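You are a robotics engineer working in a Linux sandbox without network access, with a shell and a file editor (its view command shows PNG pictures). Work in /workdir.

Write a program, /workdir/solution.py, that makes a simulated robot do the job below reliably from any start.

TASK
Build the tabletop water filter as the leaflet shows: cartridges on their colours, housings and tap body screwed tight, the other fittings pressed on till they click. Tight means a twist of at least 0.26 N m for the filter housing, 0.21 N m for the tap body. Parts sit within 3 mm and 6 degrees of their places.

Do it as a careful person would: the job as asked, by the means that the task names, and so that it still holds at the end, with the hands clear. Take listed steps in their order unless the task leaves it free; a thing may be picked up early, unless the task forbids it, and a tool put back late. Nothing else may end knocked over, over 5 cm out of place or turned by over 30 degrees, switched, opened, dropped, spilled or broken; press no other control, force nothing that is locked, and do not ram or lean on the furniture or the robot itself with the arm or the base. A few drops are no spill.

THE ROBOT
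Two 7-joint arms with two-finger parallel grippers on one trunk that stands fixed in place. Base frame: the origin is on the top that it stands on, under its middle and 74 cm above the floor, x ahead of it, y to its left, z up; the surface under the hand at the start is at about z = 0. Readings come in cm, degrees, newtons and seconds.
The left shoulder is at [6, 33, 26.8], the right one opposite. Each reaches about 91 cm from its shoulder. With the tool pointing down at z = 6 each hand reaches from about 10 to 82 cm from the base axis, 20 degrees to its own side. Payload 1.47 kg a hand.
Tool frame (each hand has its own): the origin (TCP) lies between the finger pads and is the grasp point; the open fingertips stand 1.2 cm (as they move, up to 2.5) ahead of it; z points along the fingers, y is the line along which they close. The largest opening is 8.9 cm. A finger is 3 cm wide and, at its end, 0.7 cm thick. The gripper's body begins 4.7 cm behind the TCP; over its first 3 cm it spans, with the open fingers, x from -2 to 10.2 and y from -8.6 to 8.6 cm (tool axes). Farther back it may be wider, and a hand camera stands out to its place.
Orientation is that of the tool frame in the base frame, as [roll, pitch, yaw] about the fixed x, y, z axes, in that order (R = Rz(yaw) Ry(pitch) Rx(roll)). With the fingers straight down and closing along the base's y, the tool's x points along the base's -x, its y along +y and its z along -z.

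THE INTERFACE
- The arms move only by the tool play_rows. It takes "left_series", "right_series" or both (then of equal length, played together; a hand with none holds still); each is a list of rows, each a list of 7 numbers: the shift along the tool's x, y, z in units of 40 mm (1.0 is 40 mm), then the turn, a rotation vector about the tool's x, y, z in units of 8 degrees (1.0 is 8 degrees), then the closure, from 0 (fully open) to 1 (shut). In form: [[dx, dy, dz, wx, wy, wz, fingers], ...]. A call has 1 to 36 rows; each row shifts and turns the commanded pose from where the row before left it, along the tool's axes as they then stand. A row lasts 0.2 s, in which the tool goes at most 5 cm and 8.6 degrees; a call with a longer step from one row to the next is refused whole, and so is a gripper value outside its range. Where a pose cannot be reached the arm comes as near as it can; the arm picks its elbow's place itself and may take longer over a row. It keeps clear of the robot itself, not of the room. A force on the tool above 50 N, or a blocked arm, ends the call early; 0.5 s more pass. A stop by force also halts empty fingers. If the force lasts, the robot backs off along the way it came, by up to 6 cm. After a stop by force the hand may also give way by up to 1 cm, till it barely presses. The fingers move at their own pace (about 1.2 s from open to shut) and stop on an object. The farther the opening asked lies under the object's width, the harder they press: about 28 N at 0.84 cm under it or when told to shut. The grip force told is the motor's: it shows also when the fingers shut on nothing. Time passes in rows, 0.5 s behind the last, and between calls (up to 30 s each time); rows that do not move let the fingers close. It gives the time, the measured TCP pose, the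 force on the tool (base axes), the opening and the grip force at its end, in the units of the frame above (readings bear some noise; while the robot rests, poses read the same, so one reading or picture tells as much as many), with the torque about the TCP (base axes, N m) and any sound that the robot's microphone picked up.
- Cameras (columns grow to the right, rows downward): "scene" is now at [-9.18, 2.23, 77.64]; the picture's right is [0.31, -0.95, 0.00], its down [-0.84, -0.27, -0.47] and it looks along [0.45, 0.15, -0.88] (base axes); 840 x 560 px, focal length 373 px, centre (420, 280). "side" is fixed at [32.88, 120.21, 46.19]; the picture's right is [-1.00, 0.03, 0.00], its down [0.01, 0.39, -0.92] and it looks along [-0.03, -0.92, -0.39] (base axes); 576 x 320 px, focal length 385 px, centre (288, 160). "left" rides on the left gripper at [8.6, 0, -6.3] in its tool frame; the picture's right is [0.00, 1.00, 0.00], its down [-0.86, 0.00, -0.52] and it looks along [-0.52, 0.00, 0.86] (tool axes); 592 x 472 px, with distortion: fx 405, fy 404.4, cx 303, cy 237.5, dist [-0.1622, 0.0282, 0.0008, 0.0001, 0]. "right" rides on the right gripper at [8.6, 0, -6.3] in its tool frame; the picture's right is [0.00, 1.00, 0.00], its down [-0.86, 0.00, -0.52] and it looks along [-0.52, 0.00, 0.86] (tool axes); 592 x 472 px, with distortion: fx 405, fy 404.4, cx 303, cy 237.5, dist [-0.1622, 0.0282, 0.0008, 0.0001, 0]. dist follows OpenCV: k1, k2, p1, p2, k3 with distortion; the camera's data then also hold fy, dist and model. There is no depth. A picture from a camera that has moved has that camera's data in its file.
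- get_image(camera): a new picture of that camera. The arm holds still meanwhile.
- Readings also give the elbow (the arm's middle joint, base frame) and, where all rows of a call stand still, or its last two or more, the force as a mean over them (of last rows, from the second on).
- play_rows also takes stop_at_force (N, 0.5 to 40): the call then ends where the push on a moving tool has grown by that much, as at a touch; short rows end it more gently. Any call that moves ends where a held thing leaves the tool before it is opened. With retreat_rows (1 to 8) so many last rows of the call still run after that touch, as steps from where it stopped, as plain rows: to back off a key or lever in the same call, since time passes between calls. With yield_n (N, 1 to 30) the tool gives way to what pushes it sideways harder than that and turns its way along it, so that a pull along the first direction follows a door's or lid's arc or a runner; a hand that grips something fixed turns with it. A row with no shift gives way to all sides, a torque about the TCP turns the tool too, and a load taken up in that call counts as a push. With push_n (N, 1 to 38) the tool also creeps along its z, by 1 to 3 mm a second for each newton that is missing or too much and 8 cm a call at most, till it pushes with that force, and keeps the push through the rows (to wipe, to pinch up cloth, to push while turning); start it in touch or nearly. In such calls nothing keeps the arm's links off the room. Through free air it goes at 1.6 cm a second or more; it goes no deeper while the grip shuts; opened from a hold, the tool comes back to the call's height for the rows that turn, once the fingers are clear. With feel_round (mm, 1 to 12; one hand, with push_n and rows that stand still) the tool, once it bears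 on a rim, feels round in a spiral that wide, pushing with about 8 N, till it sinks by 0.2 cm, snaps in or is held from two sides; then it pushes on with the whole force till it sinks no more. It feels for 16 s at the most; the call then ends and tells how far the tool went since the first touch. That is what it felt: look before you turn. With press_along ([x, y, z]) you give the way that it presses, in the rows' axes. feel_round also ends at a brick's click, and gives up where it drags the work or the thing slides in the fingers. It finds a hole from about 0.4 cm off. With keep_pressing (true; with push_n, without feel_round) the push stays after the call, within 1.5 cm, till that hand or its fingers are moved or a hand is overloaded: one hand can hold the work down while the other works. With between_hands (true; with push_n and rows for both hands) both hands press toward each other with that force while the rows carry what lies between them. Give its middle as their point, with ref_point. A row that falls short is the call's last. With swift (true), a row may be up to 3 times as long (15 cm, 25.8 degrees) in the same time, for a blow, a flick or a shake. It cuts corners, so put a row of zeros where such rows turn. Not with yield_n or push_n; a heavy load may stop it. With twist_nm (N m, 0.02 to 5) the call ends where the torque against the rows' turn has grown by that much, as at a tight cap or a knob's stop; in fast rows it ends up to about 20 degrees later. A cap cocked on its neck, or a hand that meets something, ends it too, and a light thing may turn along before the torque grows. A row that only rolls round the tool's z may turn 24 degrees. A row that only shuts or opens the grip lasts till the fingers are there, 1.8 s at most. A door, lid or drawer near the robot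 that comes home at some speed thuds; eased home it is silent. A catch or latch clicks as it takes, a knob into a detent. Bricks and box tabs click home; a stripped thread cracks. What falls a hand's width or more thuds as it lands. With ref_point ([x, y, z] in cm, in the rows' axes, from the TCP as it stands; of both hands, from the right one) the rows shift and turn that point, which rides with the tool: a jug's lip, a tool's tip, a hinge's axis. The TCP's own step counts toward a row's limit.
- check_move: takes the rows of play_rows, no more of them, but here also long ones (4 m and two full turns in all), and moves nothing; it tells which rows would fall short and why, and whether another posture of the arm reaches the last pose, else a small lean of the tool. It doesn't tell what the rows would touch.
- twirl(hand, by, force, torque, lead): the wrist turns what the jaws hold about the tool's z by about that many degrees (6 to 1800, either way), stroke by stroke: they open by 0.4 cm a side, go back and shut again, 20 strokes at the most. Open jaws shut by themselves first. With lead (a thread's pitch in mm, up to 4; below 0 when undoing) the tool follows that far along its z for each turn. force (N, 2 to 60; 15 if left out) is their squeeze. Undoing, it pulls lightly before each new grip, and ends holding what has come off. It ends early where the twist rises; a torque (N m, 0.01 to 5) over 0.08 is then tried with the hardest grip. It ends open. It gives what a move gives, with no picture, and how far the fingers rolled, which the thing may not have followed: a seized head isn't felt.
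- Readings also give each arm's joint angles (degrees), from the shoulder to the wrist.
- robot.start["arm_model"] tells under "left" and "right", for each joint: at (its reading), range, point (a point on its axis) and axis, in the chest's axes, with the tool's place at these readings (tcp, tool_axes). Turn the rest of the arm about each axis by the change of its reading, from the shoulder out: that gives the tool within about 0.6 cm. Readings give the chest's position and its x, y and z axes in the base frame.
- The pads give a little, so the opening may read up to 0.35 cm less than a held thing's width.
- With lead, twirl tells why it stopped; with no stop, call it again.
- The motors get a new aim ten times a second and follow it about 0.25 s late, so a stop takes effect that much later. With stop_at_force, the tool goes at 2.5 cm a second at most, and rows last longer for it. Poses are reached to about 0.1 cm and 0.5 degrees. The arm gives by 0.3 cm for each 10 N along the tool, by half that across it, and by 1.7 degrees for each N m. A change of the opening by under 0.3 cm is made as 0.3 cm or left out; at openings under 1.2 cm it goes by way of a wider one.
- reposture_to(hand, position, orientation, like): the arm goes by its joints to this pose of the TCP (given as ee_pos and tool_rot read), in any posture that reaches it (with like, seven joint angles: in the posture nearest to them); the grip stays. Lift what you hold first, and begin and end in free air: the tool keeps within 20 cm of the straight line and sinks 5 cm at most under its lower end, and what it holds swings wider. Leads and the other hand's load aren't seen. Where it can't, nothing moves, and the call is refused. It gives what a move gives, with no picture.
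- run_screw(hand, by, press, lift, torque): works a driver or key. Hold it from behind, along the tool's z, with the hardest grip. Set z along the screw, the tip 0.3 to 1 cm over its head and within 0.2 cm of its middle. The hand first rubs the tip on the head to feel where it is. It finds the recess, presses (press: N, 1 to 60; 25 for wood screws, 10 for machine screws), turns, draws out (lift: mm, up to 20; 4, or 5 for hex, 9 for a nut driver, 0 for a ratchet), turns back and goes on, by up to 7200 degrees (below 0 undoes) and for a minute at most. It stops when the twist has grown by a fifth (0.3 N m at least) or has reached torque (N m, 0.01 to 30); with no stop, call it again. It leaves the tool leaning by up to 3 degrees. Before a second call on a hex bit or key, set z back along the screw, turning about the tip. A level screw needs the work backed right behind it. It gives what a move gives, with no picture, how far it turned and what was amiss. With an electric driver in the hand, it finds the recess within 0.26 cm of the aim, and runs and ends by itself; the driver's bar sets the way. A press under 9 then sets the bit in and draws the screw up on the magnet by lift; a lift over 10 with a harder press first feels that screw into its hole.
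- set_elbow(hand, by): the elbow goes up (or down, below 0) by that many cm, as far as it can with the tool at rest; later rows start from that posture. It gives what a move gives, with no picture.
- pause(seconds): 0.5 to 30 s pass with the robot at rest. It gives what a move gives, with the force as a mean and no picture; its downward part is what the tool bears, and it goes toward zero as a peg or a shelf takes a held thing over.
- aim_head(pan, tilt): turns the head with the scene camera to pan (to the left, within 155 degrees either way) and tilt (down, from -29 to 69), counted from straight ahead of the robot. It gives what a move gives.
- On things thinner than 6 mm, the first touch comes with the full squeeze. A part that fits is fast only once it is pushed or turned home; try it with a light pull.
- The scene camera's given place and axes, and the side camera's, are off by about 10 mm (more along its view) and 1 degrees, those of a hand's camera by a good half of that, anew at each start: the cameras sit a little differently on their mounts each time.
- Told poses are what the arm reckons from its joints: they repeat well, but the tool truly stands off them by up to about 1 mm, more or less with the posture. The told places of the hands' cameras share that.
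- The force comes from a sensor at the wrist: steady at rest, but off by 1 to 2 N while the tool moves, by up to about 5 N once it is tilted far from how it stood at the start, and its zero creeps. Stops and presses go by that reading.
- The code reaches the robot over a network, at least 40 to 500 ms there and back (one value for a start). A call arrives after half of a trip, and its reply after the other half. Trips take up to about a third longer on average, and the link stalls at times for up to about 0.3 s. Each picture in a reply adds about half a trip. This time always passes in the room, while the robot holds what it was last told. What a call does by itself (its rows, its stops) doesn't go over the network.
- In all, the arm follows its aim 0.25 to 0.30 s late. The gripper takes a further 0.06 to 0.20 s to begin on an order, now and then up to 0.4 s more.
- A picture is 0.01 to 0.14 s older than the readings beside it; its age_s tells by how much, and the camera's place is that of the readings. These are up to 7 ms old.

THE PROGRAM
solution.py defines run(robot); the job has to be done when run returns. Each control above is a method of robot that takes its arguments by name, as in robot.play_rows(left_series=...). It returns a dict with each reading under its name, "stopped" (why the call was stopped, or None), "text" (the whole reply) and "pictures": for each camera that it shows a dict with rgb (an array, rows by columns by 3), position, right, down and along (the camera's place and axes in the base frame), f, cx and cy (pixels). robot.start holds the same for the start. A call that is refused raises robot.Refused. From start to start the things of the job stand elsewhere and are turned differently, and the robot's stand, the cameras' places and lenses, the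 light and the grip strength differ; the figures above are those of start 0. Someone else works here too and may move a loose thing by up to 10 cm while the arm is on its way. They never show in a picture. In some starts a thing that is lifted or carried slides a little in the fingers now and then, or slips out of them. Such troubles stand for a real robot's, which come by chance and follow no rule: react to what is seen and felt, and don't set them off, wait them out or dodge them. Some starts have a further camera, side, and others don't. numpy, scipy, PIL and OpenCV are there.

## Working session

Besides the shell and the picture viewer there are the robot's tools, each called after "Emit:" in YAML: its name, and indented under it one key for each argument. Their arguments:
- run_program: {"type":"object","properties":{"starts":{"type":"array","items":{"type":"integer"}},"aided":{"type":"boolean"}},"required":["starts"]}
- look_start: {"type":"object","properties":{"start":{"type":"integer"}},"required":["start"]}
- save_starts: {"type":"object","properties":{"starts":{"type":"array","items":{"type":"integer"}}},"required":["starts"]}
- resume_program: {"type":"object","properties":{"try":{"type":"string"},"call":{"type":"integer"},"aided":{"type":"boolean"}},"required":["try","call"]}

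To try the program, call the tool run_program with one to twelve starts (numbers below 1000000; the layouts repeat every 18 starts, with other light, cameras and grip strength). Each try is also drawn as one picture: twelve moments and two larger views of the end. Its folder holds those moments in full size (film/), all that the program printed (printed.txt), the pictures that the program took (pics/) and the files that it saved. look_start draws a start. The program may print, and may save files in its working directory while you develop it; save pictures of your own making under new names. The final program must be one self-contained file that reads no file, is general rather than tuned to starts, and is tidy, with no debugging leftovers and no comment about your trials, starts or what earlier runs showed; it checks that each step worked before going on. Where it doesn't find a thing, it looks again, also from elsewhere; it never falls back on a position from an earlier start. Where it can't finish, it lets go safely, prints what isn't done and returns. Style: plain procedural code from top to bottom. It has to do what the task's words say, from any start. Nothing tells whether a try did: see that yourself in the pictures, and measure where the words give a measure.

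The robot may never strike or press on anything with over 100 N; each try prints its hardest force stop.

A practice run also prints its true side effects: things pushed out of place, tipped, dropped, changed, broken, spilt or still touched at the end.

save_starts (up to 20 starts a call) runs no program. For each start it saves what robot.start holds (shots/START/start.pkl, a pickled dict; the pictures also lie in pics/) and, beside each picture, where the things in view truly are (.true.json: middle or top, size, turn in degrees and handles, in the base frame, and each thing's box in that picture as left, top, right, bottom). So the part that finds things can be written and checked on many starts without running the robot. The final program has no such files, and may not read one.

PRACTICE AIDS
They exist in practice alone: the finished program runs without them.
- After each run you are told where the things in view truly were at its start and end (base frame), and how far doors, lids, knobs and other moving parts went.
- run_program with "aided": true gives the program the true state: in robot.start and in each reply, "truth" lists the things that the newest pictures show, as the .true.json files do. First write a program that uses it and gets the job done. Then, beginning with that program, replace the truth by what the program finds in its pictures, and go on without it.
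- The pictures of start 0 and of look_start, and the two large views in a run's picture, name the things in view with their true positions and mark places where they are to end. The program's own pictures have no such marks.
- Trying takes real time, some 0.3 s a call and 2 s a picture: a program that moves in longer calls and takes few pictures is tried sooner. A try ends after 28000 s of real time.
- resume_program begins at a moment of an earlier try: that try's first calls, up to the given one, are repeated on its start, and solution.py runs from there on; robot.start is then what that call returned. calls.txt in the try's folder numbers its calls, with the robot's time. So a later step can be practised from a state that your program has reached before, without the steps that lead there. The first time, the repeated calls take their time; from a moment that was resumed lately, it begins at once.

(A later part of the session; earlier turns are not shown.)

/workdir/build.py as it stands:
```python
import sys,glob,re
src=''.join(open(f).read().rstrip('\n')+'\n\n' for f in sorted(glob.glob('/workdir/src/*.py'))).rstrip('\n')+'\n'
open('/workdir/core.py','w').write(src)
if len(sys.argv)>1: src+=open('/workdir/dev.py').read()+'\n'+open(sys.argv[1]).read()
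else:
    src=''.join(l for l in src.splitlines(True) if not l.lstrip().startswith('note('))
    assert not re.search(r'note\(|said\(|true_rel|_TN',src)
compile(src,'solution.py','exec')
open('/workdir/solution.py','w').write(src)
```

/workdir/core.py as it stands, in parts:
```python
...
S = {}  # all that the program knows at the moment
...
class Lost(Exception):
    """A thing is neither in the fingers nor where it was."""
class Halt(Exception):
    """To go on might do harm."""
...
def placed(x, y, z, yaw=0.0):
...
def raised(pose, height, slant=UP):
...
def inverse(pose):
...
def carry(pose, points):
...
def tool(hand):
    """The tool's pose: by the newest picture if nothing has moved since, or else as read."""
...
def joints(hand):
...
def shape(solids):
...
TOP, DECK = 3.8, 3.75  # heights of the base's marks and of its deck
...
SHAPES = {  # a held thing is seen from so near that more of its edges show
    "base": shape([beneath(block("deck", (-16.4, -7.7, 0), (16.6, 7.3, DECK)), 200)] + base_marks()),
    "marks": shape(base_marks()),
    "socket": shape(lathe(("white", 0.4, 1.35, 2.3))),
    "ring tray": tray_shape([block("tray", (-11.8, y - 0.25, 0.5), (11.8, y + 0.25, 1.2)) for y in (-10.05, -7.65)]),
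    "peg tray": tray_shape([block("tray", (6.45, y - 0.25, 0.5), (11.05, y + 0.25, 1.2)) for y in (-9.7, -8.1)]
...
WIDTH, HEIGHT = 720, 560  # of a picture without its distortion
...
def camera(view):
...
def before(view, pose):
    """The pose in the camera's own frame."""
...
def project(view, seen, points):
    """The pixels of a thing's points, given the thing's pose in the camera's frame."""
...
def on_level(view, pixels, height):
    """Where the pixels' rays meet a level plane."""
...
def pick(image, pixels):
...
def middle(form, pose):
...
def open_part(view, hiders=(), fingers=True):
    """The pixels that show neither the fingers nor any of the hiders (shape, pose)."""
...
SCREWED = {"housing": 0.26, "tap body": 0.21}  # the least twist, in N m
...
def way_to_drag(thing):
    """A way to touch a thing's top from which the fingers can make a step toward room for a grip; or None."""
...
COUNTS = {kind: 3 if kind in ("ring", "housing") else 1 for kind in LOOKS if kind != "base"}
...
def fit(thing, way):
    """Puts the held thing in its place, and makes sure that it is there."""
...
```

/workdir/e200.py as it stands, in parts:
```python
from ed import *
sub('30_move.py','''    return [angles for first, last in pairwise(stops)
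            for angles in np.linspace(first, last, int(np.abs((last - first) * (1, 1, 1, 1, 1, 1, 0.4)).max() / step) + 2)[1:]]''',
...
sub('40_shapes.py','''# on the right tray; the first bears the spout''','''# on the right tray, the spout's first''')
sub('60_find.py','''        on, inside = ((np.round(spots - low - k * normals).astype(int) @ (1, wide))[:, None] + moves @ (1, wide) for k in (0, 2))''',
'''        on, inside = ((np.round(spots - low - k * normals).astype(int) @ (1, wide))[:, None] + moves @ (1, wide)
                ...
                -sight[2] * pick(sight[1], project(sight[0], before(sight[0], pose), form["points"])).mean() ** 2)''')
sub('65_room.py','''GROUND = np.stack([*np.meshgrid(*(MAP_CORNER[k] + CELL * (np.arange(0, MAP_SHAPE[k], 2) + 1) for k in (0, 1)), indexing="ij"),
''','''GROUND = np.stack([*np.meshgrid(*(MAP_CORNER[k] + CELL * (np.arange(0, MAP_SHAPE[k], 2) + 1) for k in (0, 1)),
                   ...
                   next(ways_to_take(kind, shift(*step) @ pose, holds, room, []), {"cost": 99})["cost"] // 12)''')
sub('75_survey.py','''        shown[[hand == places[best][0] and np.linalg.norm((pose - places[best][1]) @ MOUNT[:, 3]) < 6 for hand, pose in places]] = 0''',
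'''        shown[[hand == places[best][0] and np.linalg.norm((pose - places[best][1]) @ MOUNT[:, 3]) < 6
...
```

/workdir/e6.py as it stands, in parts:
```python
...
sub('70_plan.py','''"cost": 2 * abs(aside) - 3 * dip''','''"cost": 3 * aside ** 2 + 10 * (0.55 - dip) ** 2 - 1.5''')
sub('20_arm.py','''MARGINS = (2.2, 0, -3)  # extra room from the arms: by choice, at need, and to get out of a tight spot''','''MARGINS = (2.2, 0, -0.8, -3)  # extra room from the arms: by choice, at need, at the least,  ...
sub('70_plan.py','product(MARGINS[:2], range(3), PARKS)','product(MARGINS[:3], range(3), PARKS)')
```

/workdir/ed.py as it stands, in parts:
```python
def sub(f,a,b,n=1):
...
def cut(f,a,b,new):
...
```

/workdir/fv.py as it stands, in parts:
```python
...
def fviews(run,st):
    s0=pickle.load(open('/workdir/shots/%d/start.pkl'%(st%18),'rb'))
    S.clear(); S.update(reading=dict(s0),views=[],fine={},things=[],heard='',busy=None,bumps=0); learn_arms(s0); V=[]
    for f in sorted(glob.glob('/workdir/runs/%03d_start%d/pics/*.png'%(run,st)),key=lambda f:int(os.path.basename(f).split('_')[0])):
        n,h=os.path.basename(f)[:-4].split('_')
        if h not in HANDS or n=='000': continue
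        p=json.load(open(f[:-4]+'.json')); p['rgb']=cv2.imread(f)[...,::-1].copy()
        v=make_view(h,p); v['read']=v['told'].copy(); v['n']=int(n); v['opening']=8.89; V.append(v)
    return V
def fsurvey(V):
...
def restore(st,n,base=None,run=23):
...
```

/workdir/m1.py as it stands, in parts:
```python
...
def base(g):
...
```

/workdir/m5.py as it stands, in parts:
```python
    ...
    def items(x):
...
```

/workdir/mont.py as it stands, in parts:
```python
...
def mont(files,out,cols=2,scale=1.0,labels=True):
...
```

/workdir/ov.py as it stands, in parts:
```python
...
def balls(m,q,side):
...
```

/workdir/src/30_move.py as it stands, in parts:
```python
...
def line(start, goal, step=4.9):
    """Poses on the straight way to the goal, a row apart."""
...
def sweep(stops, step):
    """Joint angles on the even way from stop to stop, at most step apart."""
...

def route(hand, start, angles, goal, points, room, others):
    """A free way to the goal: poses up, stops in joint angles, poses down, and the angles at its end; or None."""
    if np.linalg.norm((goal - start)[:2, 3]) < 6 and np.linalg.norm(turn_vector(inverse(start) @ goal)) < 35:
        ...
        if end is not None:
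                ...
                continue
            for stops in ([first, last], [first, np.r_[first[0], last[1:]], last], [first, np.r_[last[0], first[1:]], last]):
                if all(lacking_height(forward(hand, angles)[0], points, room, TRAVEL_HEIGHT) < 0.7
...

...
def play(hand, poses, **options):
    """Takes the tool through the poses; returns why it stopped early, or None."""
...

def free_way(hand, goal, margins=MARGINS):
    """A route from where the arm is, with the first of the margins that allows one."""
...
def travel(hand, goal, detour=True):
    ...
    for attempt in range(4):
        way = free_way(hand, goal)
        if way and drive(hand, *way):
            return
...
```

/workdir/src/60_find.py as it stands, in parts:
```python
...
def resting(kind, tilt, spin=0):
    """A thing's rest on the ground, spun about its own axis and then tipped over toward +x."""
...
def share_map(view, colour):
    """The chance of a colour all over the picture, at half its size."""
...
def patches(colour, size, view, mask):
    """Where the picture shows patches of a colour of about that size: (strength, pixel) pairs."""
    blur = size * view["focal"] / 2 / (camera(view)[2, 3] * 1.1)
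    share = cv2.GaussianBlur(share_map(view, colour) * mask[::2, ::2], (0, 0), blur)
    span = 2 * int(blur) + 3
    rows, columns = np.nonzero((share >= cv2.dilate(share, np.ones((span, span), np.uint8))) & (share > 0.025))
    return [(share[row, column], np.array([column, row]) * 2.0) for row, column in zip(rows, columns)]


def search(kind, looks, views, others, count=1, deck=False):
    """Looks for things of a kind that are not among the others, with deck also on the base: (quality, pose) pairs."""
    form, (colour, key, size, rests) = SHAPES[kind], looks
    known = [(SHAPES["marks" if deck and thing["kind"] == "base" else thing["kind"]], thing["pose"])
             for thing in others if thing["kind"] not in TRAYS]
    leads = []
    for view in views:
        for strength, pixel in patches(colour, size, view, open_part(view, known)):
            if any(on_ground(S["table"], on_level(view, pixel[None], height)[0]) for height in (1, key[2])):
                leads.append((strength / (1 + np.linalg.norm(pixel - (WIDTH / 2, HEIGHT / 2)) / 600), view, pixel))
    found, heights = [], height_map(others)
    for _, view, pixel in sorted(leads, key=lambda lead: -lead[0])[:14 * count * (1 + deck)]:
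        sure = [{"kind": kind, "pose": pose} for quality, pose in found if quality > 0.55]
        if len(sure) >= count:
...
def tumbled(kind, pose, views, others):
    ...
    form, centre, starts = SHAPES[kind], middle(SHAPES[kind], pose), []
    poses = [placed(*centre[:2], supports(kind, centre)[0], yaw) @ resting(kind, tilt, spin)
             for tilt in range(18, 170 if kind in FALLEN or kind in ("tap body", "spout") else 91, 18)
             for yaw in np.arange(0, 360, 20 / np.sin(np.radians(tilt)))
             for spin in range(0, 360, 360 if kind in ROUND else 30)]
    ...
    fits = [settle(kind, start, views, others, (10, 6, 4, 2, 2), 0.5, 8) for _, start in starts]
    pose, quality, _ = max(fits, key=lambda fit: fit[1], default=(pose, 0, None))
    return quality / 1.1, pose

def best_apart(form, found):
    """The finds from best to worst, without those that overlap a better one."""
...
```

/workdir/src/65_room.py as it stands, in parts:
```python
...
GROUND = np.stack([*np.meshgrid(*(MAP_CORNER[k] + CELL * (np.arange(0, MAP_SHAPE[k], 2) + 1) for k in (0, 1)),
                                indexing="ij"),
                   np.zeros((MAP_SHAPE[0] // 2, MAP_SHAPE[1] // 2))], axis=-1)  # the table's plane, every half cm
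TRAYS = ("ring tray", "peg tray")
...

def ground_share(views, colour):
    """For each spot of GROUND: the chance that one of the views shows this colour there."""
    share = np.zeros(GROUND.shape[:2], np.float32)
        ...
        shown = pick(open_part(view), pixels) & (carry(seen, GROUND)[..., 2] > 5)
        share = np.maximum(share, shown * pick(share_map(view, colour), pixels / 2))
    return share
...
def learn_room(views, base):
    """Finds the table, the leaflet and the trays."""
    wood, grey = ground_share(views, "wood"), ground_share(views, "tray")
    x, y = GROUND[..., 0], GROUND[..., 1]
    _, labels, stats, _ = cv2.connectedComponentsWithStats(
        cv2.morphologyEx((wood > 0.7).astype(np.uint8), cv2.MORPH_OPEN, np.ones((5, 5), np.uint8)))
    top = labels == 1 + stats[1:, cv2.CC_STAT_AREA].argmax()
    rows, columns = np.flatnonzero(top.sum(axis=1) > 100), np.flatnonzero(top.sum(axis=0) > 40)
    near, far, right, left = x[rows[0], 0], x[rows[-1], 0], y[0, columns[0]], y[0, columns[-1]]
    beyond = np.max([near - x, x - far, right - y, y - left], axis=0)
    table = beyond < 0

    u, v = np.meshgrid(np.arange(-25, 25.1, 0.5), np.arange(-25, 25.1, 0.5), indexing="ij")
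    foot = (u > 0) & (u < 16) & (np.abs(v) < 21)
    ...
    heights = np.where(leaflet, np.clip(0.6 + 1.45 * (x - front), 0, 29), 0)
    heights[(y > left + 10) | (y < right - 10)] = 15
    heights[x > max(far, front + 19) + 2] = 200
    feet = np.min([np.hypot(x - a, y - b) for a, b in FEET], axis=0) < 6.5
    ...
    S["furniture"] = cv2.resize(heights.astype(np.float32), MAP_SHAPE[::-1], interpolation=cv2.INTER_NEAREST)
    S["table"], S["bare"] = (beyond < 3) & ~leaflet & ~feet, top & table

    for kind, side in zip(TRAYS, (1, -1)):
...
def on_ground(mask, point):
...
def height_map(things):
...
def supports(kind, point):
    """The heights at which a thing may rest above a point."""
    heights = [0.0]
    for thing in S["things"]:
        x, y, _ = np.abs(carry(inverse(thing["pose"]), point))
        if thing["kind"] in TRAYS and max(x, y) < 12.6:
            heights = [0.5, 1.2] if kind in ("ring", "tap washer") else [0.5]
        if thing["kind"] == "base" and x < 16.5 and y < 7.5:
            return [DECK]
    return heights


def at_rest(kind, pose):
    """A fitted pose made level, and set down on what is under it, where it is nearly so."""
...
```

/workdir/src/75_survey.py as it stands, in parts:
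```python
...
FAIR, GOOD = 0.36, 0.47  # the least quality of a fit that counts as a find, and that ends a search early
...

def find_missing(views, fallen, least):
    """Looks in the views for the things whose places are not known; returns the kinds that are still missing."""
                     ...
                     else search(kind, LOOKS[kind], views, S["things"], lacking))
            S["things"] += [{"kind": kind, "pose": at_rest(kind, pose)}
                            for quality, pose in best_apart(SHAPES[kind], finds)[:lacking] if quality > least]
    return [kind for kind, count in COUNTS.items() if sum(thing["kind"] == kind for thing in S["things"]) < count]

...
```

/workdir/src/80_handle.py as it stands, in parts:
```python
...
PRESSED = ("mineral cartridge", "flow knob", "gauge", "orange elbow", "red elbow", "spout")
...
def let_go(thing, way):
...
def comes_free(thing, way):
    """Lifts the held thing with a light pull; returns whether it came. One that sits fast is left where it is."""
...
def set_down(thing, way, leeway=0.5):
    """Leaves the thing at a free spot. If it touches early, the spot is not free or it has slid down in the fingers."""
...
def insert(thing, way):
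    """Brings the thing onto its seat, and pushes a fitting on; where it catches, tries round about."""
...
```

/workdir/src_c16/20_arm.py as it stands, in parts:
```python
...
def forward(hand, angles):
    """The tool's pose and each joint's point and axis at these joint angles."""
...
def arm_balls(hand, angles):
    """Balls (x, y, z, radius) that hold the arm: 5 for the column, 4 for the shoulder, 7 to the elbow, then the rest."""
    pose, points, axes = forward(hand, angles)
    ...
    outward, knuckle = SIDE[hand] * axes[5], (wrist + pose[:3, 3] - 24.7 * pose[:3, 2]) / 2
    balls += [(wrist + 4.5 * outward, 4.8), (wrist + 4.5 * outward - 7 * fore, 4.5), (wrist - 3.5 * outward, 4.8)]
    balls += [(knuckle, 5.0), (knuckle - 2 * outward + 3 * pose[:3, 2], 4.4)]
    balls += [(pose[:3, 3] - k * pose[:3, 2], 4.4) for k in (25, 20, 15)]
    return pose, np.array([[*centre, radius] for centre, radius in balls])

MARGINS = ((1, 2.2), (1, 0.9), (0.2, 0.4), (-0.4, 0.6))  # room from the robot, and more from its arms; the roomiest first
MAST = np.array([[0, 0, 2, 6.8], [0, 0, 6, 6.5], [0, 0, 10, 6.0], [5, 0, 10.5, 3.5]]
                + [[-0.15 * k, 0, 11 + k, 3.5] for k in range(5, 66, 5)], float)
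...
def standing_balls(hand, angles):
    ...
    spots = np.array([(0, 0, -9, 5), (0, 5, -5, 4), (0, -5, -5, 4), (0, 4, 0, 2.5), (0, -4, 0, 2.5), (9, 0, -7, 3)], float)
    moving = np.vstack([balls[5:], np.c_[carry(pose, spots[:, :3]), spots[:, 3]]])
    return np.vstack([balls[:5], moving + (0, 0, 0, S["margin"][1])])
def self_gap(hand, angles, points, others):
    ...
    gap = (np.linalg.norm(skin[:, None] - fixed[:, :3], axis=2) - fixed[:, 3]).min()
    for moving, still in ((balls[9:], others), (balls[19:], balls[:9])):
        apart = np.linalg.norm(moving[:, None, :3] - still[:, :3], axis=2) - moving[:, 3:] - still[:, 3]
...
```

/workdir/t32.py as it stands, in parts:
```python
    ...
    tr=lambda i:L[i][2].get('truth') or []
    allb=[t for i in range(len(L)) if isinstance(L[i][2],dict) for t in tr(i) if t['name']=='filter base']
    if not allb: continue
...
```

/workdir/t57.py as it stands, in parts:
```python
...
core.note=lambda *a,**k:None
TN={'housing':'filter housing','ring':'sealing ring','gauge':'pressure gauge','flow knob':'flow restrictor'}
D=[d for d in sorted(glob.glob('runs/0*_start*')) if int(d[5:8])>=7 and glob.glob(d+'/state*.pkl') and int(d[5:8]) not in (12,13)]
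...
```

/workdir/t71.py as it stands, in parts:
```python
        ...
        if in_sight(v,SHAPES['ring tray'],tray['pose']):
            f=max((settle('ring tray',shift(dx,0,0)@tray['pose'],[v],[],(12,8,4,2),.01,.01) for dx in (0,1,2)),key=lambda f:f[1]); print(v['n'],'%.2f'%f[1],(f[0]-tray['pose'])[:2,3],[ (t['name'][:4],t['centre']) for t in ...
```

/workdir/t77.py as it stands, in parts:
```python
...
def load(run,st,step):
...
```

View /workdir/v/a.jpg

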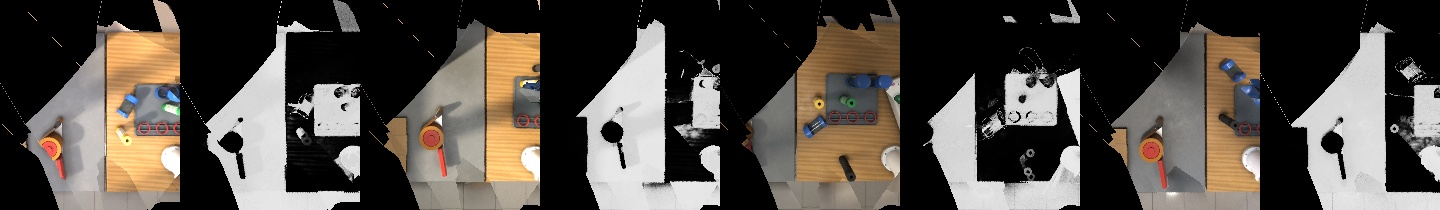

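```bash
cd /workdir && sed -n 74,108p src/90_job.py | cut -c1-140 | grep -n "" | sed -n '1,3p' >/dev/null; cat > e201.py <<'EOF'
from ed import *
# the table: joined across the base; the counter beside it
sub('65_room.py','''    _, labels, stats, _ = cv2.connectedComponentsWithStats(
        cv2.morphologyEx((wood > 0.7).astype(np.uint8), cv2.MORPH_OPEN, np.ones((5, 5), np.uint8)))
    top = labels == 1 + stats[1:, cv2.CC_STAT_AREA].argmax()
''','''    bare = cv2.morphologyEx((wood > 0.7).astype(np.uint8), cv2.MORPH_OPEN, np.ones((5, 5), np.uint8)) > 0
    round_base = np.linalg.norm(GROUND - base[:3, 3], axis=2) < 22  # joins the two sides of the table
    _, labels = cv2.connectedComponents((bare | round_base).astype(np.uint8))
    top = bare & (labels == on_ground(labels, base[:3, 3]))
''')
sub('65_room.py','''    table = beyond < 0

''','''    table, plain = beyond < 0, grey + ground_share(views, "grey") + ground_share(views, "white") > 0.6
    counter = (cv2.erode(plain.astype(np.uint8), np.ones((7, 7), np.uint8)) > 0) & (y > left) & (beyond < 20)
    counter &= (x > near) & (x < far)  # the free part of the counter that adjoins the table

''')
sub('65_room.py','''    heights[(y > left + 10) | (y < right - 10)] = 15
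''','''    heights[(y > left + 10) & ~counter | (y < right - 10)] = 15
''')
sub('65_room.py','''    S["table"], S["bare"] = (beyond < 3) & ~leaflet & ~feet, top & table
''','''    S["table"], S["bare"], S["beyond"] = ((beyond < 3) | counter) & ~leaflet & ~feet, top & table, beyond
''')
sub('65_room.py','''    heights = [0.0]
    for thing in S["things"]:
        x, y, _ = np.abs(carry(inverse(thing["pose"]), point))
        if thing["kind"] in TRAYS and max(x, y) < 12.6:
            heights = [0.5, 1.2] if kind in ("ring", "tap washer") else [0.5]
        if thing["kind"] == "base" and x < 16.5 and y < 7.5:
            return [DECK]
    return heights
''','''    heights, off_deck = [0.0], np.inf
    for thing in S["things"]:
        x, y, _ = np.abs(carry(inverse(thing["pose"]), point))
        if thing["kind"] in TRAYS and max(x, y) < 12.6:
            heights = [0.5, 1.2] if kind in ("ring", "tap washer") else [0.5]
        if thing["kind"] == "base":
            off_deck = max(x - 16.5, y - 7.5)
    return [DECK] if off_deck < 0 else heights + [DECK] * int(off_deck < 2)
''')
# the wrist's own balls count against the room alone
sub('20_arm.py','''    balls += [(wrist + 4.5 * outward, 4.8), (wrist + 4.5 * outward - 7 * fore, 4.5), (wrist - 3.5 * outward, 4.8)]
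    balls += [(knuckle, 5.0), (knuckle - 2 * outward + 3 * pose[:3, 2], 4.4)]
    balls += [(pose[:3, 3] - k * pose[:3, 2], 4.4) for k in (25, 20, 15)]
''','''    balls += [(knuckle, 5.0)] + [(pose[:3, 3] - k * pose[:3, 2], 4.4) for k in (25, 20, 15)]
    balls += [(wrist + 4.5 * outward, 4.8), (wrist + 4.5 * outward - 7 * fore, 4.5), (wrist - 3.5 * outward, 4.8),
              (knuckle - 2 * outward + 3 * pose[:3, 2], 4.4)]
''')
sub('20_arm.py','''    """Balls (x, y, z, radius) that hold the arm: 5 for the column, 4 for the shoulder, 7 to the elbow, then the rest."""''',
'''    """The tool's pose and balls (x, y, z, radius) that hold the arm.

    There are 5 for the column, 4 for the shoulder, 7 to the elbow, 9 to the flange and 4 for the wrist's bulges.
    """''')
sub('20_arm.py','''np.vstack([balls[5:], np.c_''','''np.vstack([balls[5:-4], np.c_''')
sub('20_arm.py','''((balls[9:], others), (balls[19:], balls[:9]))''','''((balls[9:-4], others), (balls[19:-4], balls[:9]))''')
# what is carried stays over the table where there is a choice
sub('30_move.py','''def route(hand, start, angles, goal, points, room, others):''','''def swings(hand, first, last):
    """The ways between two postures, as stops. With a load, those come first that keep it over the table."""
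    def overhang(stops):
        spots = np.array([forward(hand, angles)[0][:3, 3] for angles in sweep(stops, 10)])
        return np.maximum(on_ground(S["beyond"], spots) + 12, 0).sum() // 12

    ways = [first, last], [first, np.r_[first[0], last[1:]], last], [first, np.r_[last[0], first[1:]], last]
    return ways if S[hand]["load"] is None else sorted(ways, key=overhang)


def route(hand, start, angles, goal, points, room, others):''')
sub('30_move.py','''            for stops in ([first, last], [first, np.r_[first[0], last[1:]], last], [first, np.r_[last[0], first[1:]], last]):''',
'''            for stops in swings(hand, first, last):''')
sub('30_move.py','''        way = free_way(hand, goal)
''','''        way = free_way(hand, goal, MARGINS + (LAST_MARGIN,) * (attempt > 1))
''')
sub('30_move.py','def free_way(hand, goal, margins=MARGINS):','def free_way(hand, goal, margins):')
sub('20_arm.py','''MAST = np.array(''','''LAST_MARGIN = (-1.2, 0.4)  # for a planned way that the arms' real postures have narrowed
MAST = np.array(''')
# searching
sub('60_find.py','''    """Where the picture shows patches of a colour of about that size: (strength, pixel) pairs."""
    blur = size * view["focal"] / 2 / (camera(view)[2, 3] * 1.1)
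    share = cv2.GaussianBlur(share_map(view, colour) * mask[::2, ::2], (0, 0), blur)
    span = 2 * int(blur) + 3
    rows, columns = np.nonzero((share >= cv2.dilate(share, np.ones((span, span), np.uint8))) & (share > 0.025))
    return [(share[row, column], np.array([column, row]) * 2.0) for row, column in zip(rows, columns)]
''','''    """Where the picture shows patches of a colour of about that size: (strength, pixel) pairs. Wide ones are weaker."""
    blur = size * view["focal"] / 2 / (camera(view)[2, 3] * 1.1)
    share = cv2.GaussianBlur(share_map(view, colour) * mask[::2, ::2], (0, 0), blur)
    strength = share - 0.7 * np.minimum(cv2.blur(share_map(view, colour), (int(10 * blur) | 1,) * 2), share)
    span = 2 * int(blur) + 3
    rows, columns = np.nonzero((share >= cv2.dilate(share, np.ones((span, span), np.uint8))) & (share > 0.025))
    return [(strength[row, column], np.array([column, row]) * 2.0) for row, column in zip(rows, columns)]


def leads(looks, views, known):
    """The views and pixels on the table that may show such a thing, the likeliest first and at most two for a spot."""
    (colour, key, size, _), found, spots = looks, [], []
    for view in views:
        found += [(strength / (1 + np.linalg.norm(pixel - (WIDTH / 2, HEIGHT / 2)) / 600), view, pixel)
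                  for strength, pixel in patches(colour, size, view, open_part(view, known))]
    for _, view, pixel in sorted(found, key=lambda lead: -lead[0]):
        low, high = (on_level(view, pixel[None], height)[0] for height in (1, key[2]))
        if (on_ground(S["table"], low) or on_ground(S["table"], high)) and sum(
                np.linalg.norm(low - spot) < 2.5 for spot in spots) < 2:
            spots.append(low)
            yield view, pixel
''')
sub('60_find.py','''    form, (colour, key, size, rests) = SHAPES[kind], looks
''','''    form, (_, key, size, rests) = SHAPES[kind], looks
''')
cut('60_find.py','''    leads = []
    for view in views:
        for strength, pixel in patches''','''        sure = [{"kind": kind, "pose": pose} for quality''','''    found, heights = [], height_map(others)
    for view, pixel in islice(leads(looks, views, known), 20 * count * (1 + deck)):
''')
sub('60_find.py','''    poses = [placed(*centre[:2], supports(kind, centre)[0], yaw) @ resting(kind, tilt, spin)
             for tilt in range(18, 170 if kind in FALLEN or kind in ("tap body", "spout") else 91, 18)
''','''    steepest = 170 if kind in FALLEN or kind in ("tap body", "spout") else 45 if kind == "tap washer" else 100
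    poses = [placed(*centre[:2], supports(kind, centre)[0], yaw) @ resting(kind, tilt, spin)
             for tilt in range(18, min(steepest, 170), 18)
''')
sub('60_find.py','range(18, min(steepest, 170), 18)','range(18, steepest, 18)')
sub('60_find.py','''    pose, quality, _ = max(fits, key=lambda fit: fit[1], default=(pose, 0, None))
''','''    fits = [fit for fit in fits if fit[0][2, 2] > np.cos(np.radians(steepest + 10))]
    pose, quality, _ = max(fits, key=lambda fit: fit[1], default=(pose, 0, None))
''')
sub('75_survey.py','''def find_missing(views, fallen, least):''','''def trust(kind, pose):
    """How much a find counts: less for each time that a thing of its kind could not be had at just that place."""
    centre = middle(SHAPES[kind], pose)
    return 0.7 ** sum(doubted == kind and np.linalg.norm(centre - spot) < 0.8 for doubted, spot in S["doubts"])


def find_missing(views, fallen, least):''')
sub('75_survey.py','''            S["things"] += [{"kind": kind, "pose": at_rest(kind, pose)}
                            for quality, pose in best_apart(SHAPES[kind], finds)[:lacking] if quality > least]
''','''            finds = best_apart(SHAPES[kind], [(quality * trust(kind, pose), pose) for quality, pose in finds])
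            S["things"] += [{"kind": kind, "pose": at_rest(kind, pose)} for quality, pose in finds[:lacking] if quality > least]
''')
EOF
cat ed.py; sed -n 72,112p src/90_job.py | cut -c1-130
```

```text
def sub(f,a,b,n=1):
    f='/workdir/src/'+f; s=open(f).read(); assert s.count(a)>=1,(f,a[:60]); assert n==0 or s.count(a)==n,(f,a[:60],s.count(a)); open(f,'w').write(s.replace(a,b))
def cut(f,a,b,new):
    f='/workdir/src/'+f; s=open(f).read(); i=s.index(a); j=s.index(b,i) if b else len(s); open(f,'w').write(s[:i]+new+s[j:])
    places = [(way["hand"], thing["pose"] @ way["grasp"])]
    try:
        take(thing, way)
        places.append((way["hand"], way["goal"] @ way["grasp"]))
        if DECK in supports(thing["kind"], thing["pose"][:3, 3]) and not comes_free(thing, way):
            return
        if way["final"]:
            fit(thing, way)
        else:
            set_down(thing, way)
    except Trouble as trouble:
        note("TROUBLE", trouble, said())
        print("Trying anew, because %s." % trouble)
        banned += places
        free_hand(thing, way)


def mount(kind, place):
    """Puts a thing of the kind in its place on the base, by way of free spots where it has to be gripped anew."""
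    banned, S["searches"] = [], 0
    for _ in range(12):
        thing, way = choose(kind, S["base"]["pose"] @ place, banned)
        S["room"] = map_room(S["things"])
        note("PLAN", thing["kind"], way["hand"], way["final"], lean(thing["pose"] @ way["grasp"]), lean(way["goal"] @ way["grasp"]
        try:
            if way:
                move(thing, way, banned)
            else:
                drag(thing)
        except Moved:
            note("MOVED", kind)
            continue
        except Lost as trouble:
            note("LOST", trouble, said())
            print("Looking for the %s, because %s." % (thing["kind"], trouble))
            hand = S["busy"]
            last = thing["pose"] if S[hand]["load"] is None else tool(hand) @ S[hand]["held"]
            S["things"], S[hand]["load"] = others_than(thing), None
            seek(thing["kind"], middle(SHAPES[thing["kind"]], last))
        if thing.get("mounted"):
            return
```

```bash
cd /workdir && python3 - <<'EOF'
s=open('e201.py').read()
i=s.index("sub('75_survey.py','''def find_missing(views, fallen, least):'''")
s=s[:i]+r"""
sub('75_survey.py','''FAIR, GOOD = 0.36, 0.47  # the least quality of a fit that counts as a find, and that ends a search early
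''','')
sub('60_find.py','''FLAT = {''','''FAIR, GOOD = 0.36, 0.47  # the least quality of a fit that counts as a find, and that ends a search early
FLAT = {''')
sub('60_find.py','''def search(kind, looks''','''def doubts(kind, pose):
    QQQHow often a thing of the kind could not be had at just this place.QQQ
    return sum(other == kind and np.linalg.norm(middle(SHAPES[kind], pose) - middle(SHAPES[kind], place)) < 0.8
               for other, place in S["doubts"])


def weighed(kind, quality, pose):
    QQQA find as a (quality, pose) pair; at a doubtful place it only counts when there is no other.QQQ
    return min(quality, FAIR + (quality - FAIR) * 0.25 ** doubts(kind, pose)), pose


def search(kind, looks'''.replace('QQQ','"'*3))
sub('60_find.py','''found.append((quality * (0.7 if deck and sunk > 0.2 else 1), pose))''','''found.append(weighed(kind, quality * (0.7 if deck and sunk > 0.2 else 1), pose))''')
sub('60_find.py','''    return quality / 1.1, pose''','''    return weighed(kind, quality / 1.1, pose)''')
sub('90_job.py','things=[], heard=""','things=[], doubts=[], heard=""')
sub('80_handle.py','''        raise Lost("it is not where it was")''','''        S["doubts"].append((kind, thing["pose"]))
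        raise Lost("it is not where it was")''')
sub('80_handle.py','''    kind, way = thing["kind"], way_to_drag(thing)
''','''    kind, way = thing["kind"], way_to_drag(thing)
    if not way and not doubts(kind, thing["pose"]):
        S["doubts"].append((kind, thing["pose"]))
        raise Lost("no hand gets at what was taken for it")
''')
# a screwed thing that has caught on its thread is screwed on from there
cut('80_handle.py','def comes_free(thing, way):','def set_down(','''def comes_free(hand):
    QQQLifts the held thing with a light pull; returns whether it came. If it did not, the pull is taken off.QQQ
    start = tool(hand)
    if not play(hand, line(start, raised(start, 1.2), 0.15), stop_at_force=10):
        return True
    play(hand, [start] * 2)
    return False


def leave_fast(thing, way):
    QQQLets go of a thing that sits fast: a fitting is then home, and a thread has caught.QQQ
    let_go(thing, way)
    if thing["kind"] in PRESSED:
        thing["mounted"] = True
    elif thing["kind"] not in SCREWED:
        raise Halt("the %s is stuck" % thing["kind"])


'''.replace('QQQ','"'*3))
sub('90_job.py','''    if not comes_free(thing, way):
        return
''','''    if not comes_free(hand):
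        return leave_fast(thing, way)
''')
sub('90_job.py','''        if DECK in supports(thing["kind"], thing["pose"][:3, 3]) and not comes_free(thing, way):
            return
        if way["final"]:
            fit(thing, way)
        else:
            set_down(thing, way)
''','''        caught = DECK in supports(thing["kind"], thing["pose"][:3, 3]) and not comes_free(way["hand"])
        if caught and not (way["final"] and thing["kind"] in SCREWED):
            banned += places
            leave_fast(thing, way)
        elif way["final"]:
            fit(thing, way, caught)
        else:
            set_down(thing, way)
''')
sub('80_handle.py','''def fit(thing, way):
    QQQPuts the held thing in its place, and makes sure that it is there.QQQ'''.replace('QQQ','"'*3),'''def fit(thing, way, caught):
    QQQPuts the held thing in its place, unless its thread has caught there, and makes sure that it is home.QQQ'''.replace('QQQ','"'*3))
sub('80_handle.py','''    insert(thing, way)
    if kind in PRESSED and not''','''    if not caught:
        insert(thing, way)
    if kind in PRESSED and not''')
sub('80_handle.py','''    turned, sunk, first_roll = 0, 0, joints(hand)[6]
''','''    turned, sunk, first_roll, above = 0, 0, joints(hand)[6], axis[2] - way["goal"][2, 3]
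''')
sub('80_handle.py','''            if sunk < 0.3:''','''            if sunk < min(0.3, above - 0.3):''')
"""
open('e201.py','w').write(s)
EOF
python3 e201.py && grep -n "PLAN" src/90_job.py | cut -c150-330; grep -n "free_way(" src/*.py | cut -c1-150; grep -n "def screw" -A24 src/80_handle.py | cut -c1-140; python3 build.py x/a.py 2>&1 | tail -1; ls x | head -30 | tr '\n' ' '; cat x/a.py | head -30
```

```text
 way["gap"], thing["pose"][:3, 3]) if way else note("NO PLAN", thing["kind"], thing["pose"])
src/30_move.py:229:def free_way(hand, goal, margins):
src/30_move.py:276:        way = free_way(hand, goal, MARGINS + (LAST_MARGIN,) * (attempt > 1))
src/75_survey.py:28:    pose = next((pose for pose in poses if free_way(hand, pose, MARGINS[:2])), None)
319:def screw(thing, way):
320-    """Screws the thing on, stroke by stroke, watching that it sinks; once it is tight, opens and rolls back."""
321-    hand, kind, width = way["hand"], thing["kind"], way["width"]
322-    axis, height = (tool(hand) @ S[hand]["held"])[:3, 3], way["goal"][2, 3] + way["tips"] + fingertip(width) + 0.1
323-    turned, sunk, first_roll, above = 0, 0, joints(hand)[6], axis[2] - way["goal"][2, 3]
324-    while turned < min(400 + 4000 * sunk, 2200):
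325-        start = tool(hand)
326-        angle, stiff = stroke(hand, kind, width, height, axis, 23.9 if turned < 470 else 8.4)
327-        turned, sunk = turned + max(angle, 20), sunk + start[2, 3] - tool(hand)[2, 3]
328-        note("stroke", kind, angle, turned, sunk, (tool(hand) - start)[:3, 3], felt(hand), bool(stiff))
329-        if stiff and tighten(hand, SCREWED[kind]):
330-            if sunk < min(0.3, above - 0.3):
331-                raise Trouble("the %s has jammed on its thread" % kind)
332-            set_grip(hand, width + 0.9)
333-            rows = roll_rows((first_roll - joints(hand)[6]) * roll_sense(hand), 23.9, width + 0.9)
334-            return check_free(hand, command("play_rows", **{hand + "_series": rows})["stopped"])
335-        grip_anew(hand, width, height, axis)
336-        axis = None
337-    raise Trouble("the %s does not come tight" % kind)
338-
339-
340-def touch(kind, way):
341-    """Sets the shut fingertips on a thing; returns the hand."""
342-    if not way:
343-        raise Trouble("no fingertip gets at the %s" % kind)
a.py drop.py e1.py full.py guard.py mech1.py res.py ring.py run.py survey.py t18.py def _start(robot):
    robot=_Rec(robot); S.clear(); S.update(robot=robot,reading=robot.start,views=[],fine={},heard='',searches=0,busy=None,things=[],bumps=0)
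    return robot
def _steps(which):
    for k in which:
        kind,loc=STEPS[k]; S['step']=k; S['cap']=min(S['reading']['t']+520,LIMIT); save_state()
        try: mount(kind,loc)
        except Exception as e:
            note('ERROR',kind,repr(e),_tb.format_exc()[-400:] if not isinstance(e,Trouble) else '',said()); print('ERR',kind,repr(e)[:60])
            if any(S[h]['load'] is not None for h in HANDS) or S['bumps'] or S['reading']['t']>LIMIT: return
    S['cap']=1e9; withdraw()
def run(robot):
    t0=_tm.time(); robot=_start(robot); learn_arms(robot.start)
    survey(); note('things',[t['kind'][:5] for t in S['things']])
    for kind in DRAG.get(_ST,[]):
        t=loose(kind)[0]; c=middle(SHAPES[kind],t['pose']); S['searches']=0
        try: drag(t)
        except Lost:
            S['things']=others_than(t); seek(kind,c)
            note('result',kind,t['pose'][2,2],[(middle(SHAPES[kind],u['pose'])-c,u['pose'][2,2]) for u in loose(kind)])
        except Trouble as e: note('ERROR',kind,e)
    _steps(WHICH.get(_ST,range(len(STEPS))))
    print(round(S['reading']['t']),round(_tm.time()-t0),round(_tm.process_time()))
LIMIT=2300
WHICH={}
DRAG={}
DROP={}
_bring=bring
def bring(thing,way,height):
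    k=S['step']
```

```bash
cd /workdir && cat x/run.py; sed -i 's/things=\[\],bumps=0/things=[],doubts=[],bumps=0/' x/*.py fv.py; sed -i "s/things=\[\],heard='',busy=None,bumps=0/things=[],doubts=[],heard='',busy=None,bumps=0/" fv.py; python3 build.py x/run.py; cat > t108.py <<'EOF'
from fv import *
import sys
for a in sys.argv[1:]:
    run,st=map(int,a.split(':')); V=fviews(run,st); t0=time.process_time()
    try: fsurvey(V)
    except Exception as e: print(a,'ERR',repr(e)[:100]); continue
    dt=time.process_time()-t0
    if run==23: pickle.dump({k:v for k,v in S.items() if k not in('robot',)},open('s%d.pkl'%st,'wb'))
    miss=[k for k,c in COUNTS.items() if sum(t['kind']==k for t in S['things'])<c]
    x=GROUND[...,0]; y=GROUND[...,1]; t=S['beyond']<0
    T={}
    for f in glob.glob('shots/%d/pics/*.true.json'%(st%18)):
        j=json.load(open(f)); j=j if isinstance(j,list) else j.get('things',[])
        for o in j: T[o['name'],tuple(np.round(o['centre'][:2]))]=o
    N={'housing':'filter housing','ring':'sealing ring','gauge':'pressure gauge','base':'filter base'}; bad=[]
    for th in S['things']:
        c=middle(SHAPES[th['kind']],th['pose']); C=[o for (n,_),o in T.items() if n==N.get(th['kind'],th['kind'])]
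        if C:
            d=min(np.linalg.norm(np.array(o['centre'][:2])-c[:2]) for o in C)
            if d>0.8: bad.append((th['kind'],round(d,1)))
    print(a,'%.0fs'%dt,'table',x[t].min(),x[t].max(),y[t].min(),y[t].max(),'to',y[S['table']].max(),'missing',miss,'off',bad,flush=True)
EOF
(python3 t108.py 23:306 23:307 23:308 23:309 23:310 23:311 > o_a.txt 2>&1 &); python3 t108.py 23:312 23:315 23:318 23:319 23:320 23:322 > o_b.txt 2>&1; sleep 5; cat o_a.txt o_b.txt
```

```text
def _start(robot):
    robot=_Rec(robot); S.clear(); S.update(robot=robot,reading=robot.start,views=[],fine={},heard='',searches=0,busy=None)
    return robot
def _steps(which):
    for k in which:
        kind,loc=STEPS[k]; S['step']=k; S['cap']=S['reading']['t']+330; save_state()
        try: mount(kind,loc)
        except Exception as e:
            note('ERROR',kind,repr(e),_tb.format_exc()[-400:] if not isinstance(e,Trouble) else '',said()); print('ERR',kind,repr(e)[:60])
            if any(S[h]['load'] is not None for h in HANDS): return
    S['cap']=1e9; S['room']=map_room(S['things'])
    for h in HANDS: park(h)
def run(robot):
    t0=_tm.time(); robot=_start(robot); learn_arms(robot.start)
    survey(); note('things',[t['kind'][:5] for t in S['things']])
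    _steps(WHICH.get(_ST,range(len(STEPS))))
    print(round(S['reading']['t']),round(_tm.time()-t0),round(_tm.process_time()))
WHICH={}
_aim_of=aim_of
def aim_of(kind,way):
    a=_aim_of(kind,way)
    return shift(*(0.2*heading(90*_ST)))@a if kind=='ring' and way['final'] and S.get('step')==0 else a
_tamp=tamp; _push=push
def tamp(thing,way,newtons):
    global push
    hand=way['hand']; hs=heading(bearing(-thing['pose'][:3,2])); note('TAMP',newtons)
    if newtons==10: return _tamp(thing,way,10)
    if newtons==16:
        def push(hand,forces,floor):
            play(hand,[raised(tool(hand),-0.4)]*2); note('dragA',felt(hand)); play(hand,[shift(*(0.45*hs))@tool(hand)]*3); note('dragB',felt(hand))
        try: return _tamp(thing,way,16)
        finally: push=_push
    for yaw in sorted((bearing(hs),bearing(hs)+180),key=lambda y:abs(polar(hand,pointing_down(way['goal'][:3,3],y))[5])):
        aim=pointing_down(way['goal'][:3,3]+UP*(0.35+fingertip(5.3)),yaw); S[hand]['grip']=6.4
        travel(hand,raised(aim,3)); set_grip(hand,6.4); note('sq',lower(hand,aim,4)); set_grip(hand,5.2); note('sq',opening(hand),S['reading'][hand+'_gripper_force']); set_grip(hand,6.4); rise(hand,7); break
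_fit=fit
def fit(thing,way):
    try: _fit(thing,way)
    except Trouble as e:
        if thing['kind']!='ring' or S[way['hand']]['load'] is not None: raise
        note('GIVEUP ring'); thing.update(pose=way['goal'],mounted=True)
23:306 15s table -5.25 62.75 -39.75 80.75 to 100.75 missing [] off []
23:307 20s table -5.25 67.75 -68.25 51.25 to 71.25 missing [] off []
23:308 17s table -4.75 67.75 -58.75 61.25 to 81.25 missing [] off []
23:309 16s table -5.25 66.75 -77.75 41.25 to 61.25 missing [] off []
23:310 11s table -5.25 67.75 -68.25 51.75 to 71.75 missing [] off []
23:312 14s table -10.25 66.25 -63.25 56.25 to 76.25 missing [] off []
23:315 19s table -9.75 68.25 -53.75 66.25 to 86.25 missing [] off []
23:318 13s table -5.25 67.25 -39.75 80.75 to 100.75 missing [] off []
23:319 13s table -5.25 64.25 -37.75 80.75 to 100.75 missing [] off [('housing', np.float64(32.6))]
23:320 14s table -4.75 52.25 -63.75 25.75 to 42.25 missing ['housing', 'yellow cartridge', 'black cartridge'] off []
23:322 14s table -5.25 67.75 -58.75 60.75 to 80.75 missing [] off []
```

```bash
cd /workdir && cat o_a.txt | tail -1; cat > t109.py <<'EOF'
from fv import *
restore(320,0); w=ground_share(S['views'],'wood'); x=GROUND[...,0]; y=GROUND[...,1]
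for yy in (55,45,30,15,-20,-55): print(yy,[round(float(w[(abs(x-xx)<1.5)&(abs(y-yy)<1.5)].mean()),2) for xx in (0,15,50,60)])
for n,v in enumerate(S['views']):
    p=project(v,before(v,np.eye(4)),np.array([[15.,50,0],[55,45,0],[15,15,0]]))
    if pick(open_part(v),p).any(): print(v['n'],[(pick(v['image'],q).tolist(),round(float(pick(share_map(v,'wood'),q/2)),2)) for q in p if pick(open_part(v),q)])
EOF
python3 t109.py
```

```text
23:311 10s table -9.75 67.75 -63.75 56.25 to 76.25 missing [] off []
55 [0.68, 0.74, 0.75, 0.72]
45 [0.67, 0.74, 0.78, 0.71]
30 [0.58, 0.74, 0.6, 0.64]
15 [0.67, 0.88, 0.82, 0.67]
-20 [0.82, 0.87, 0.88, 0.06]
-55 [0.87, 0.87, 0.88, 0.85]
8 [([136, 99, 62], 0.87)]
10 [([217, 162, 92], 0.75), ([223, 169, 103], 0.8), ([146, 107, 63], 0.86)]
13 [([236, 175, 102], 0.74), ([243, 181, 104], 0.69)]
15 [([222, 164, 90], 0.6)]
20 [([112, 78, 45], 0.77)]
29 [([107, 75, 43], 0.82)]
32 [([102, 71, 41], 0.66)]
45 [([56, 99, 170], 0.0), ([164, 125, 86], 0.87)]
48 [([146, 107, 68], 0.87)]
50 [([139, 102, 66], 0.88)]
54 [([239, 176, 102], 0.7), ([245, 184, 106], 0.61), ([145, 106, 65], 0.86)]
```

```bash
cd /workdir && cat > e202.py <<'EOF'
from ed import *
sub('65_room.py','''def ground_share(views, colour):
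    """For each spot of GROUND: the chance that one of the views shows this colour there."""''','''def ground_share(views, *colours):
    """For each spot of GROUND: the chance that one of the views shows one of these colours there."""''')
sub('65_room.py','''shown * pick(share_map(view, colour), pixels / 2))''','''shown * pick(sum(share_map(view, colour) for colour in colours), pixels / 2))''')
sub('65_room.py','''    wood, grey = ground_share(views, "wood"), ground_share(views, "tray")
''','''    wood = ground_share(views, "wood", "orange", "yellow")  # in sunlight it passes for the other two
    grey, plain = ground_share(views, "tray"), ground_share(views, "tray", "grey", "white") > 0.6
''')
sub('65_room.py','''    table, plain = beyond < 0, grey + ground_share(views, "grey") + ground_share(views, "white") > 0.6
''','''    table = beyond < 0
''')
EOF
python3 e202.py; python3 build.py x/run.py; (python3 t108.py 23:306 23:307 23:308 23:309 23:310 23:311 22:198 22:203 22:204 22:205 22:206 22:207 > o_a.txt 2>&1 &); python3 t108.py 23:312 23:315 23:318 23:319 23:320 23:322 22:208 22:209 22:211 22:213 22:214 22:215 > o_b.txt 2>&1; sleep 12; cat o_a.txt o_b.txt | sed 's/np.float64//g'; cat x/full.py
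```

```text
23:306 17s table -5.25 68.25 -56.25 80.75 to 100.75 missing [] off []
23:307 20s table -5.25 68.25 -69.75 51.25 to 71.25 missing [] off []
23:308 18s table -4.75 68.25 -64.75 61.75 to 81.75 missing [] off []
23:309 17s table -5.25 66.75 -77.75 41.75 to 61.75 missing [] off []
23:310 11s table -5.25 68.25 -70.75 51.75 to 71.75 missing [] off []
23:311 9s table -9.75 67.75 -67.75 56.25 to 76.25 missing [] off []
22:198 17s table -5.25 68.25 -56.25 81.25 to 101.25 missing [] off []
22:203 12s table -10.25 67.75 -67.25 56.75 to 76.75 missing [] off []
22:204 17s table -10.25 67.75 -67.25 56.25 to 76.25 missing ['housing', 'tap body'] off []
22:205 20s table -5.25 67.75 -58.75 71.75 to 91.75 missing [] off []
22:206 16s table -5.25 68.75 -70.25 51.75 to 71.75 missing [] off []
23:312 15s table -10.25 67.25 -67.25 56.25 to 76.25 missing [] off []
23:315 22s table -9.75 68.25 -62.25 66.75 to 86.75 missing [] off []
23:318 15s table -5.25 67.75 -56.25 81.25 to 101.25 missing [] off []
23:319 15s table -5.25 67.75 -55.75 80.75 to 100.75 missing [] off [('housing', (32.6))]
23:320 10s table -5.25 68.25 -67.75 56.75 to 76.75 missing [] off []
23:322 14s table -5.25 67.75 -64.75 60.75 to 80.75 missing [] off []
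22:208 18s table -5.25 68.75 -67.25 56.75 to 76.75 missing [] off []
22:209 14s table -5.25 68.75 -70.25 51.75 to 71.75 missing [] off []
22:211 15s table -5.25 69.25 -56.25 81.25 to 101.25 missing [] off [('housing', (32.7))]
22:213 21s table -10.25 67.75 -67.25 56.75 to 76.75 missing ['housing'] off []
22:214 12s table -5.25 68.75 -64.75 61.75 to 81.75 missing [] off []
22:215 13s table -9.75 68.25 -67.25 56.25 to 76.25 missing [] off []
def _start(robot):
    robot=_Rec(robot); S.clear(); S.update(robot=robot,reading=robot.start,views=[],fine={},heard='',searches=0,busy=None,things=[],doubts=[],bumps=0)
    return robot
def _steps(which):
    for k in which:
        kind,loc=STEPS[k]; S['step']=k; S['cap']=min(S['reading']['t']+330,LIMIT); save_state()
        try: mount(kind,loc)
        except Exception as e:
            note('ERROR',kind,repr(e),_tb.format_exc()[-400:] if not isinstance(e,Trouble) else '',said()); print('ERR',kind,repr(e)[:60])
            if any(S[h]['load'] is not None for h in HANDS) or S['bumps'] or S['reading']['t']>LIMIT: return
    S['cap']=1e9; withdraw()
def run(robot):
    t0=_tm.time(); robot=_start(robot); learn_arms(robot.start)
    survey(); note('things',[t['kind'][:5] for t in S['things']])
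    S['things']+=[{'kind':STEPS[k][0],'pose':S['base']['pose']@STEPS[k][1],'mounted':True} for k in GHOST.get(_ST,[])]
    _steps(WHICH.get(_ST,range(len(STEPS))))
    print(round(S['reading']['t']),round(_tm.time()-t0),round(_tm.process_time()))
LIMIT=1700
GHOST={}
WHICH={}
```

```bash
cd /workdir && cat > t109.py <<'EOF'
from fv import *
ims=[]
for st in (306,320,318):
    restore(st,0); w=ground_share(S['views'],'wood'); s=ground_share(S['views'],'wood','orange','yellow')
    im=np.zeros(GROUND.shape[:2]+(3,),np.uint8)
    for v in S['views']:
        seen=before(v,np.eye(4)); px=project(v,seen,GROUND); shown=pick(open_part(v),px)&(carry(seen,GROUND)[...,2]>5); im[shown]=pick(v['image'],px)[shown][:,::-1]
    for a in (im,np.dstack([(w>.45)*90+(w>.7)*165]*3),np.dstack([(s>.7)*120+(s>.85)*135]*3)): ims.append(np.uint8(a)[80:290,60:440][::-1,::-1].copy())
mont(ims,'v/a.jpg',3,1.0)
EOF
python3 t109.py
```

```text
(no output)
```

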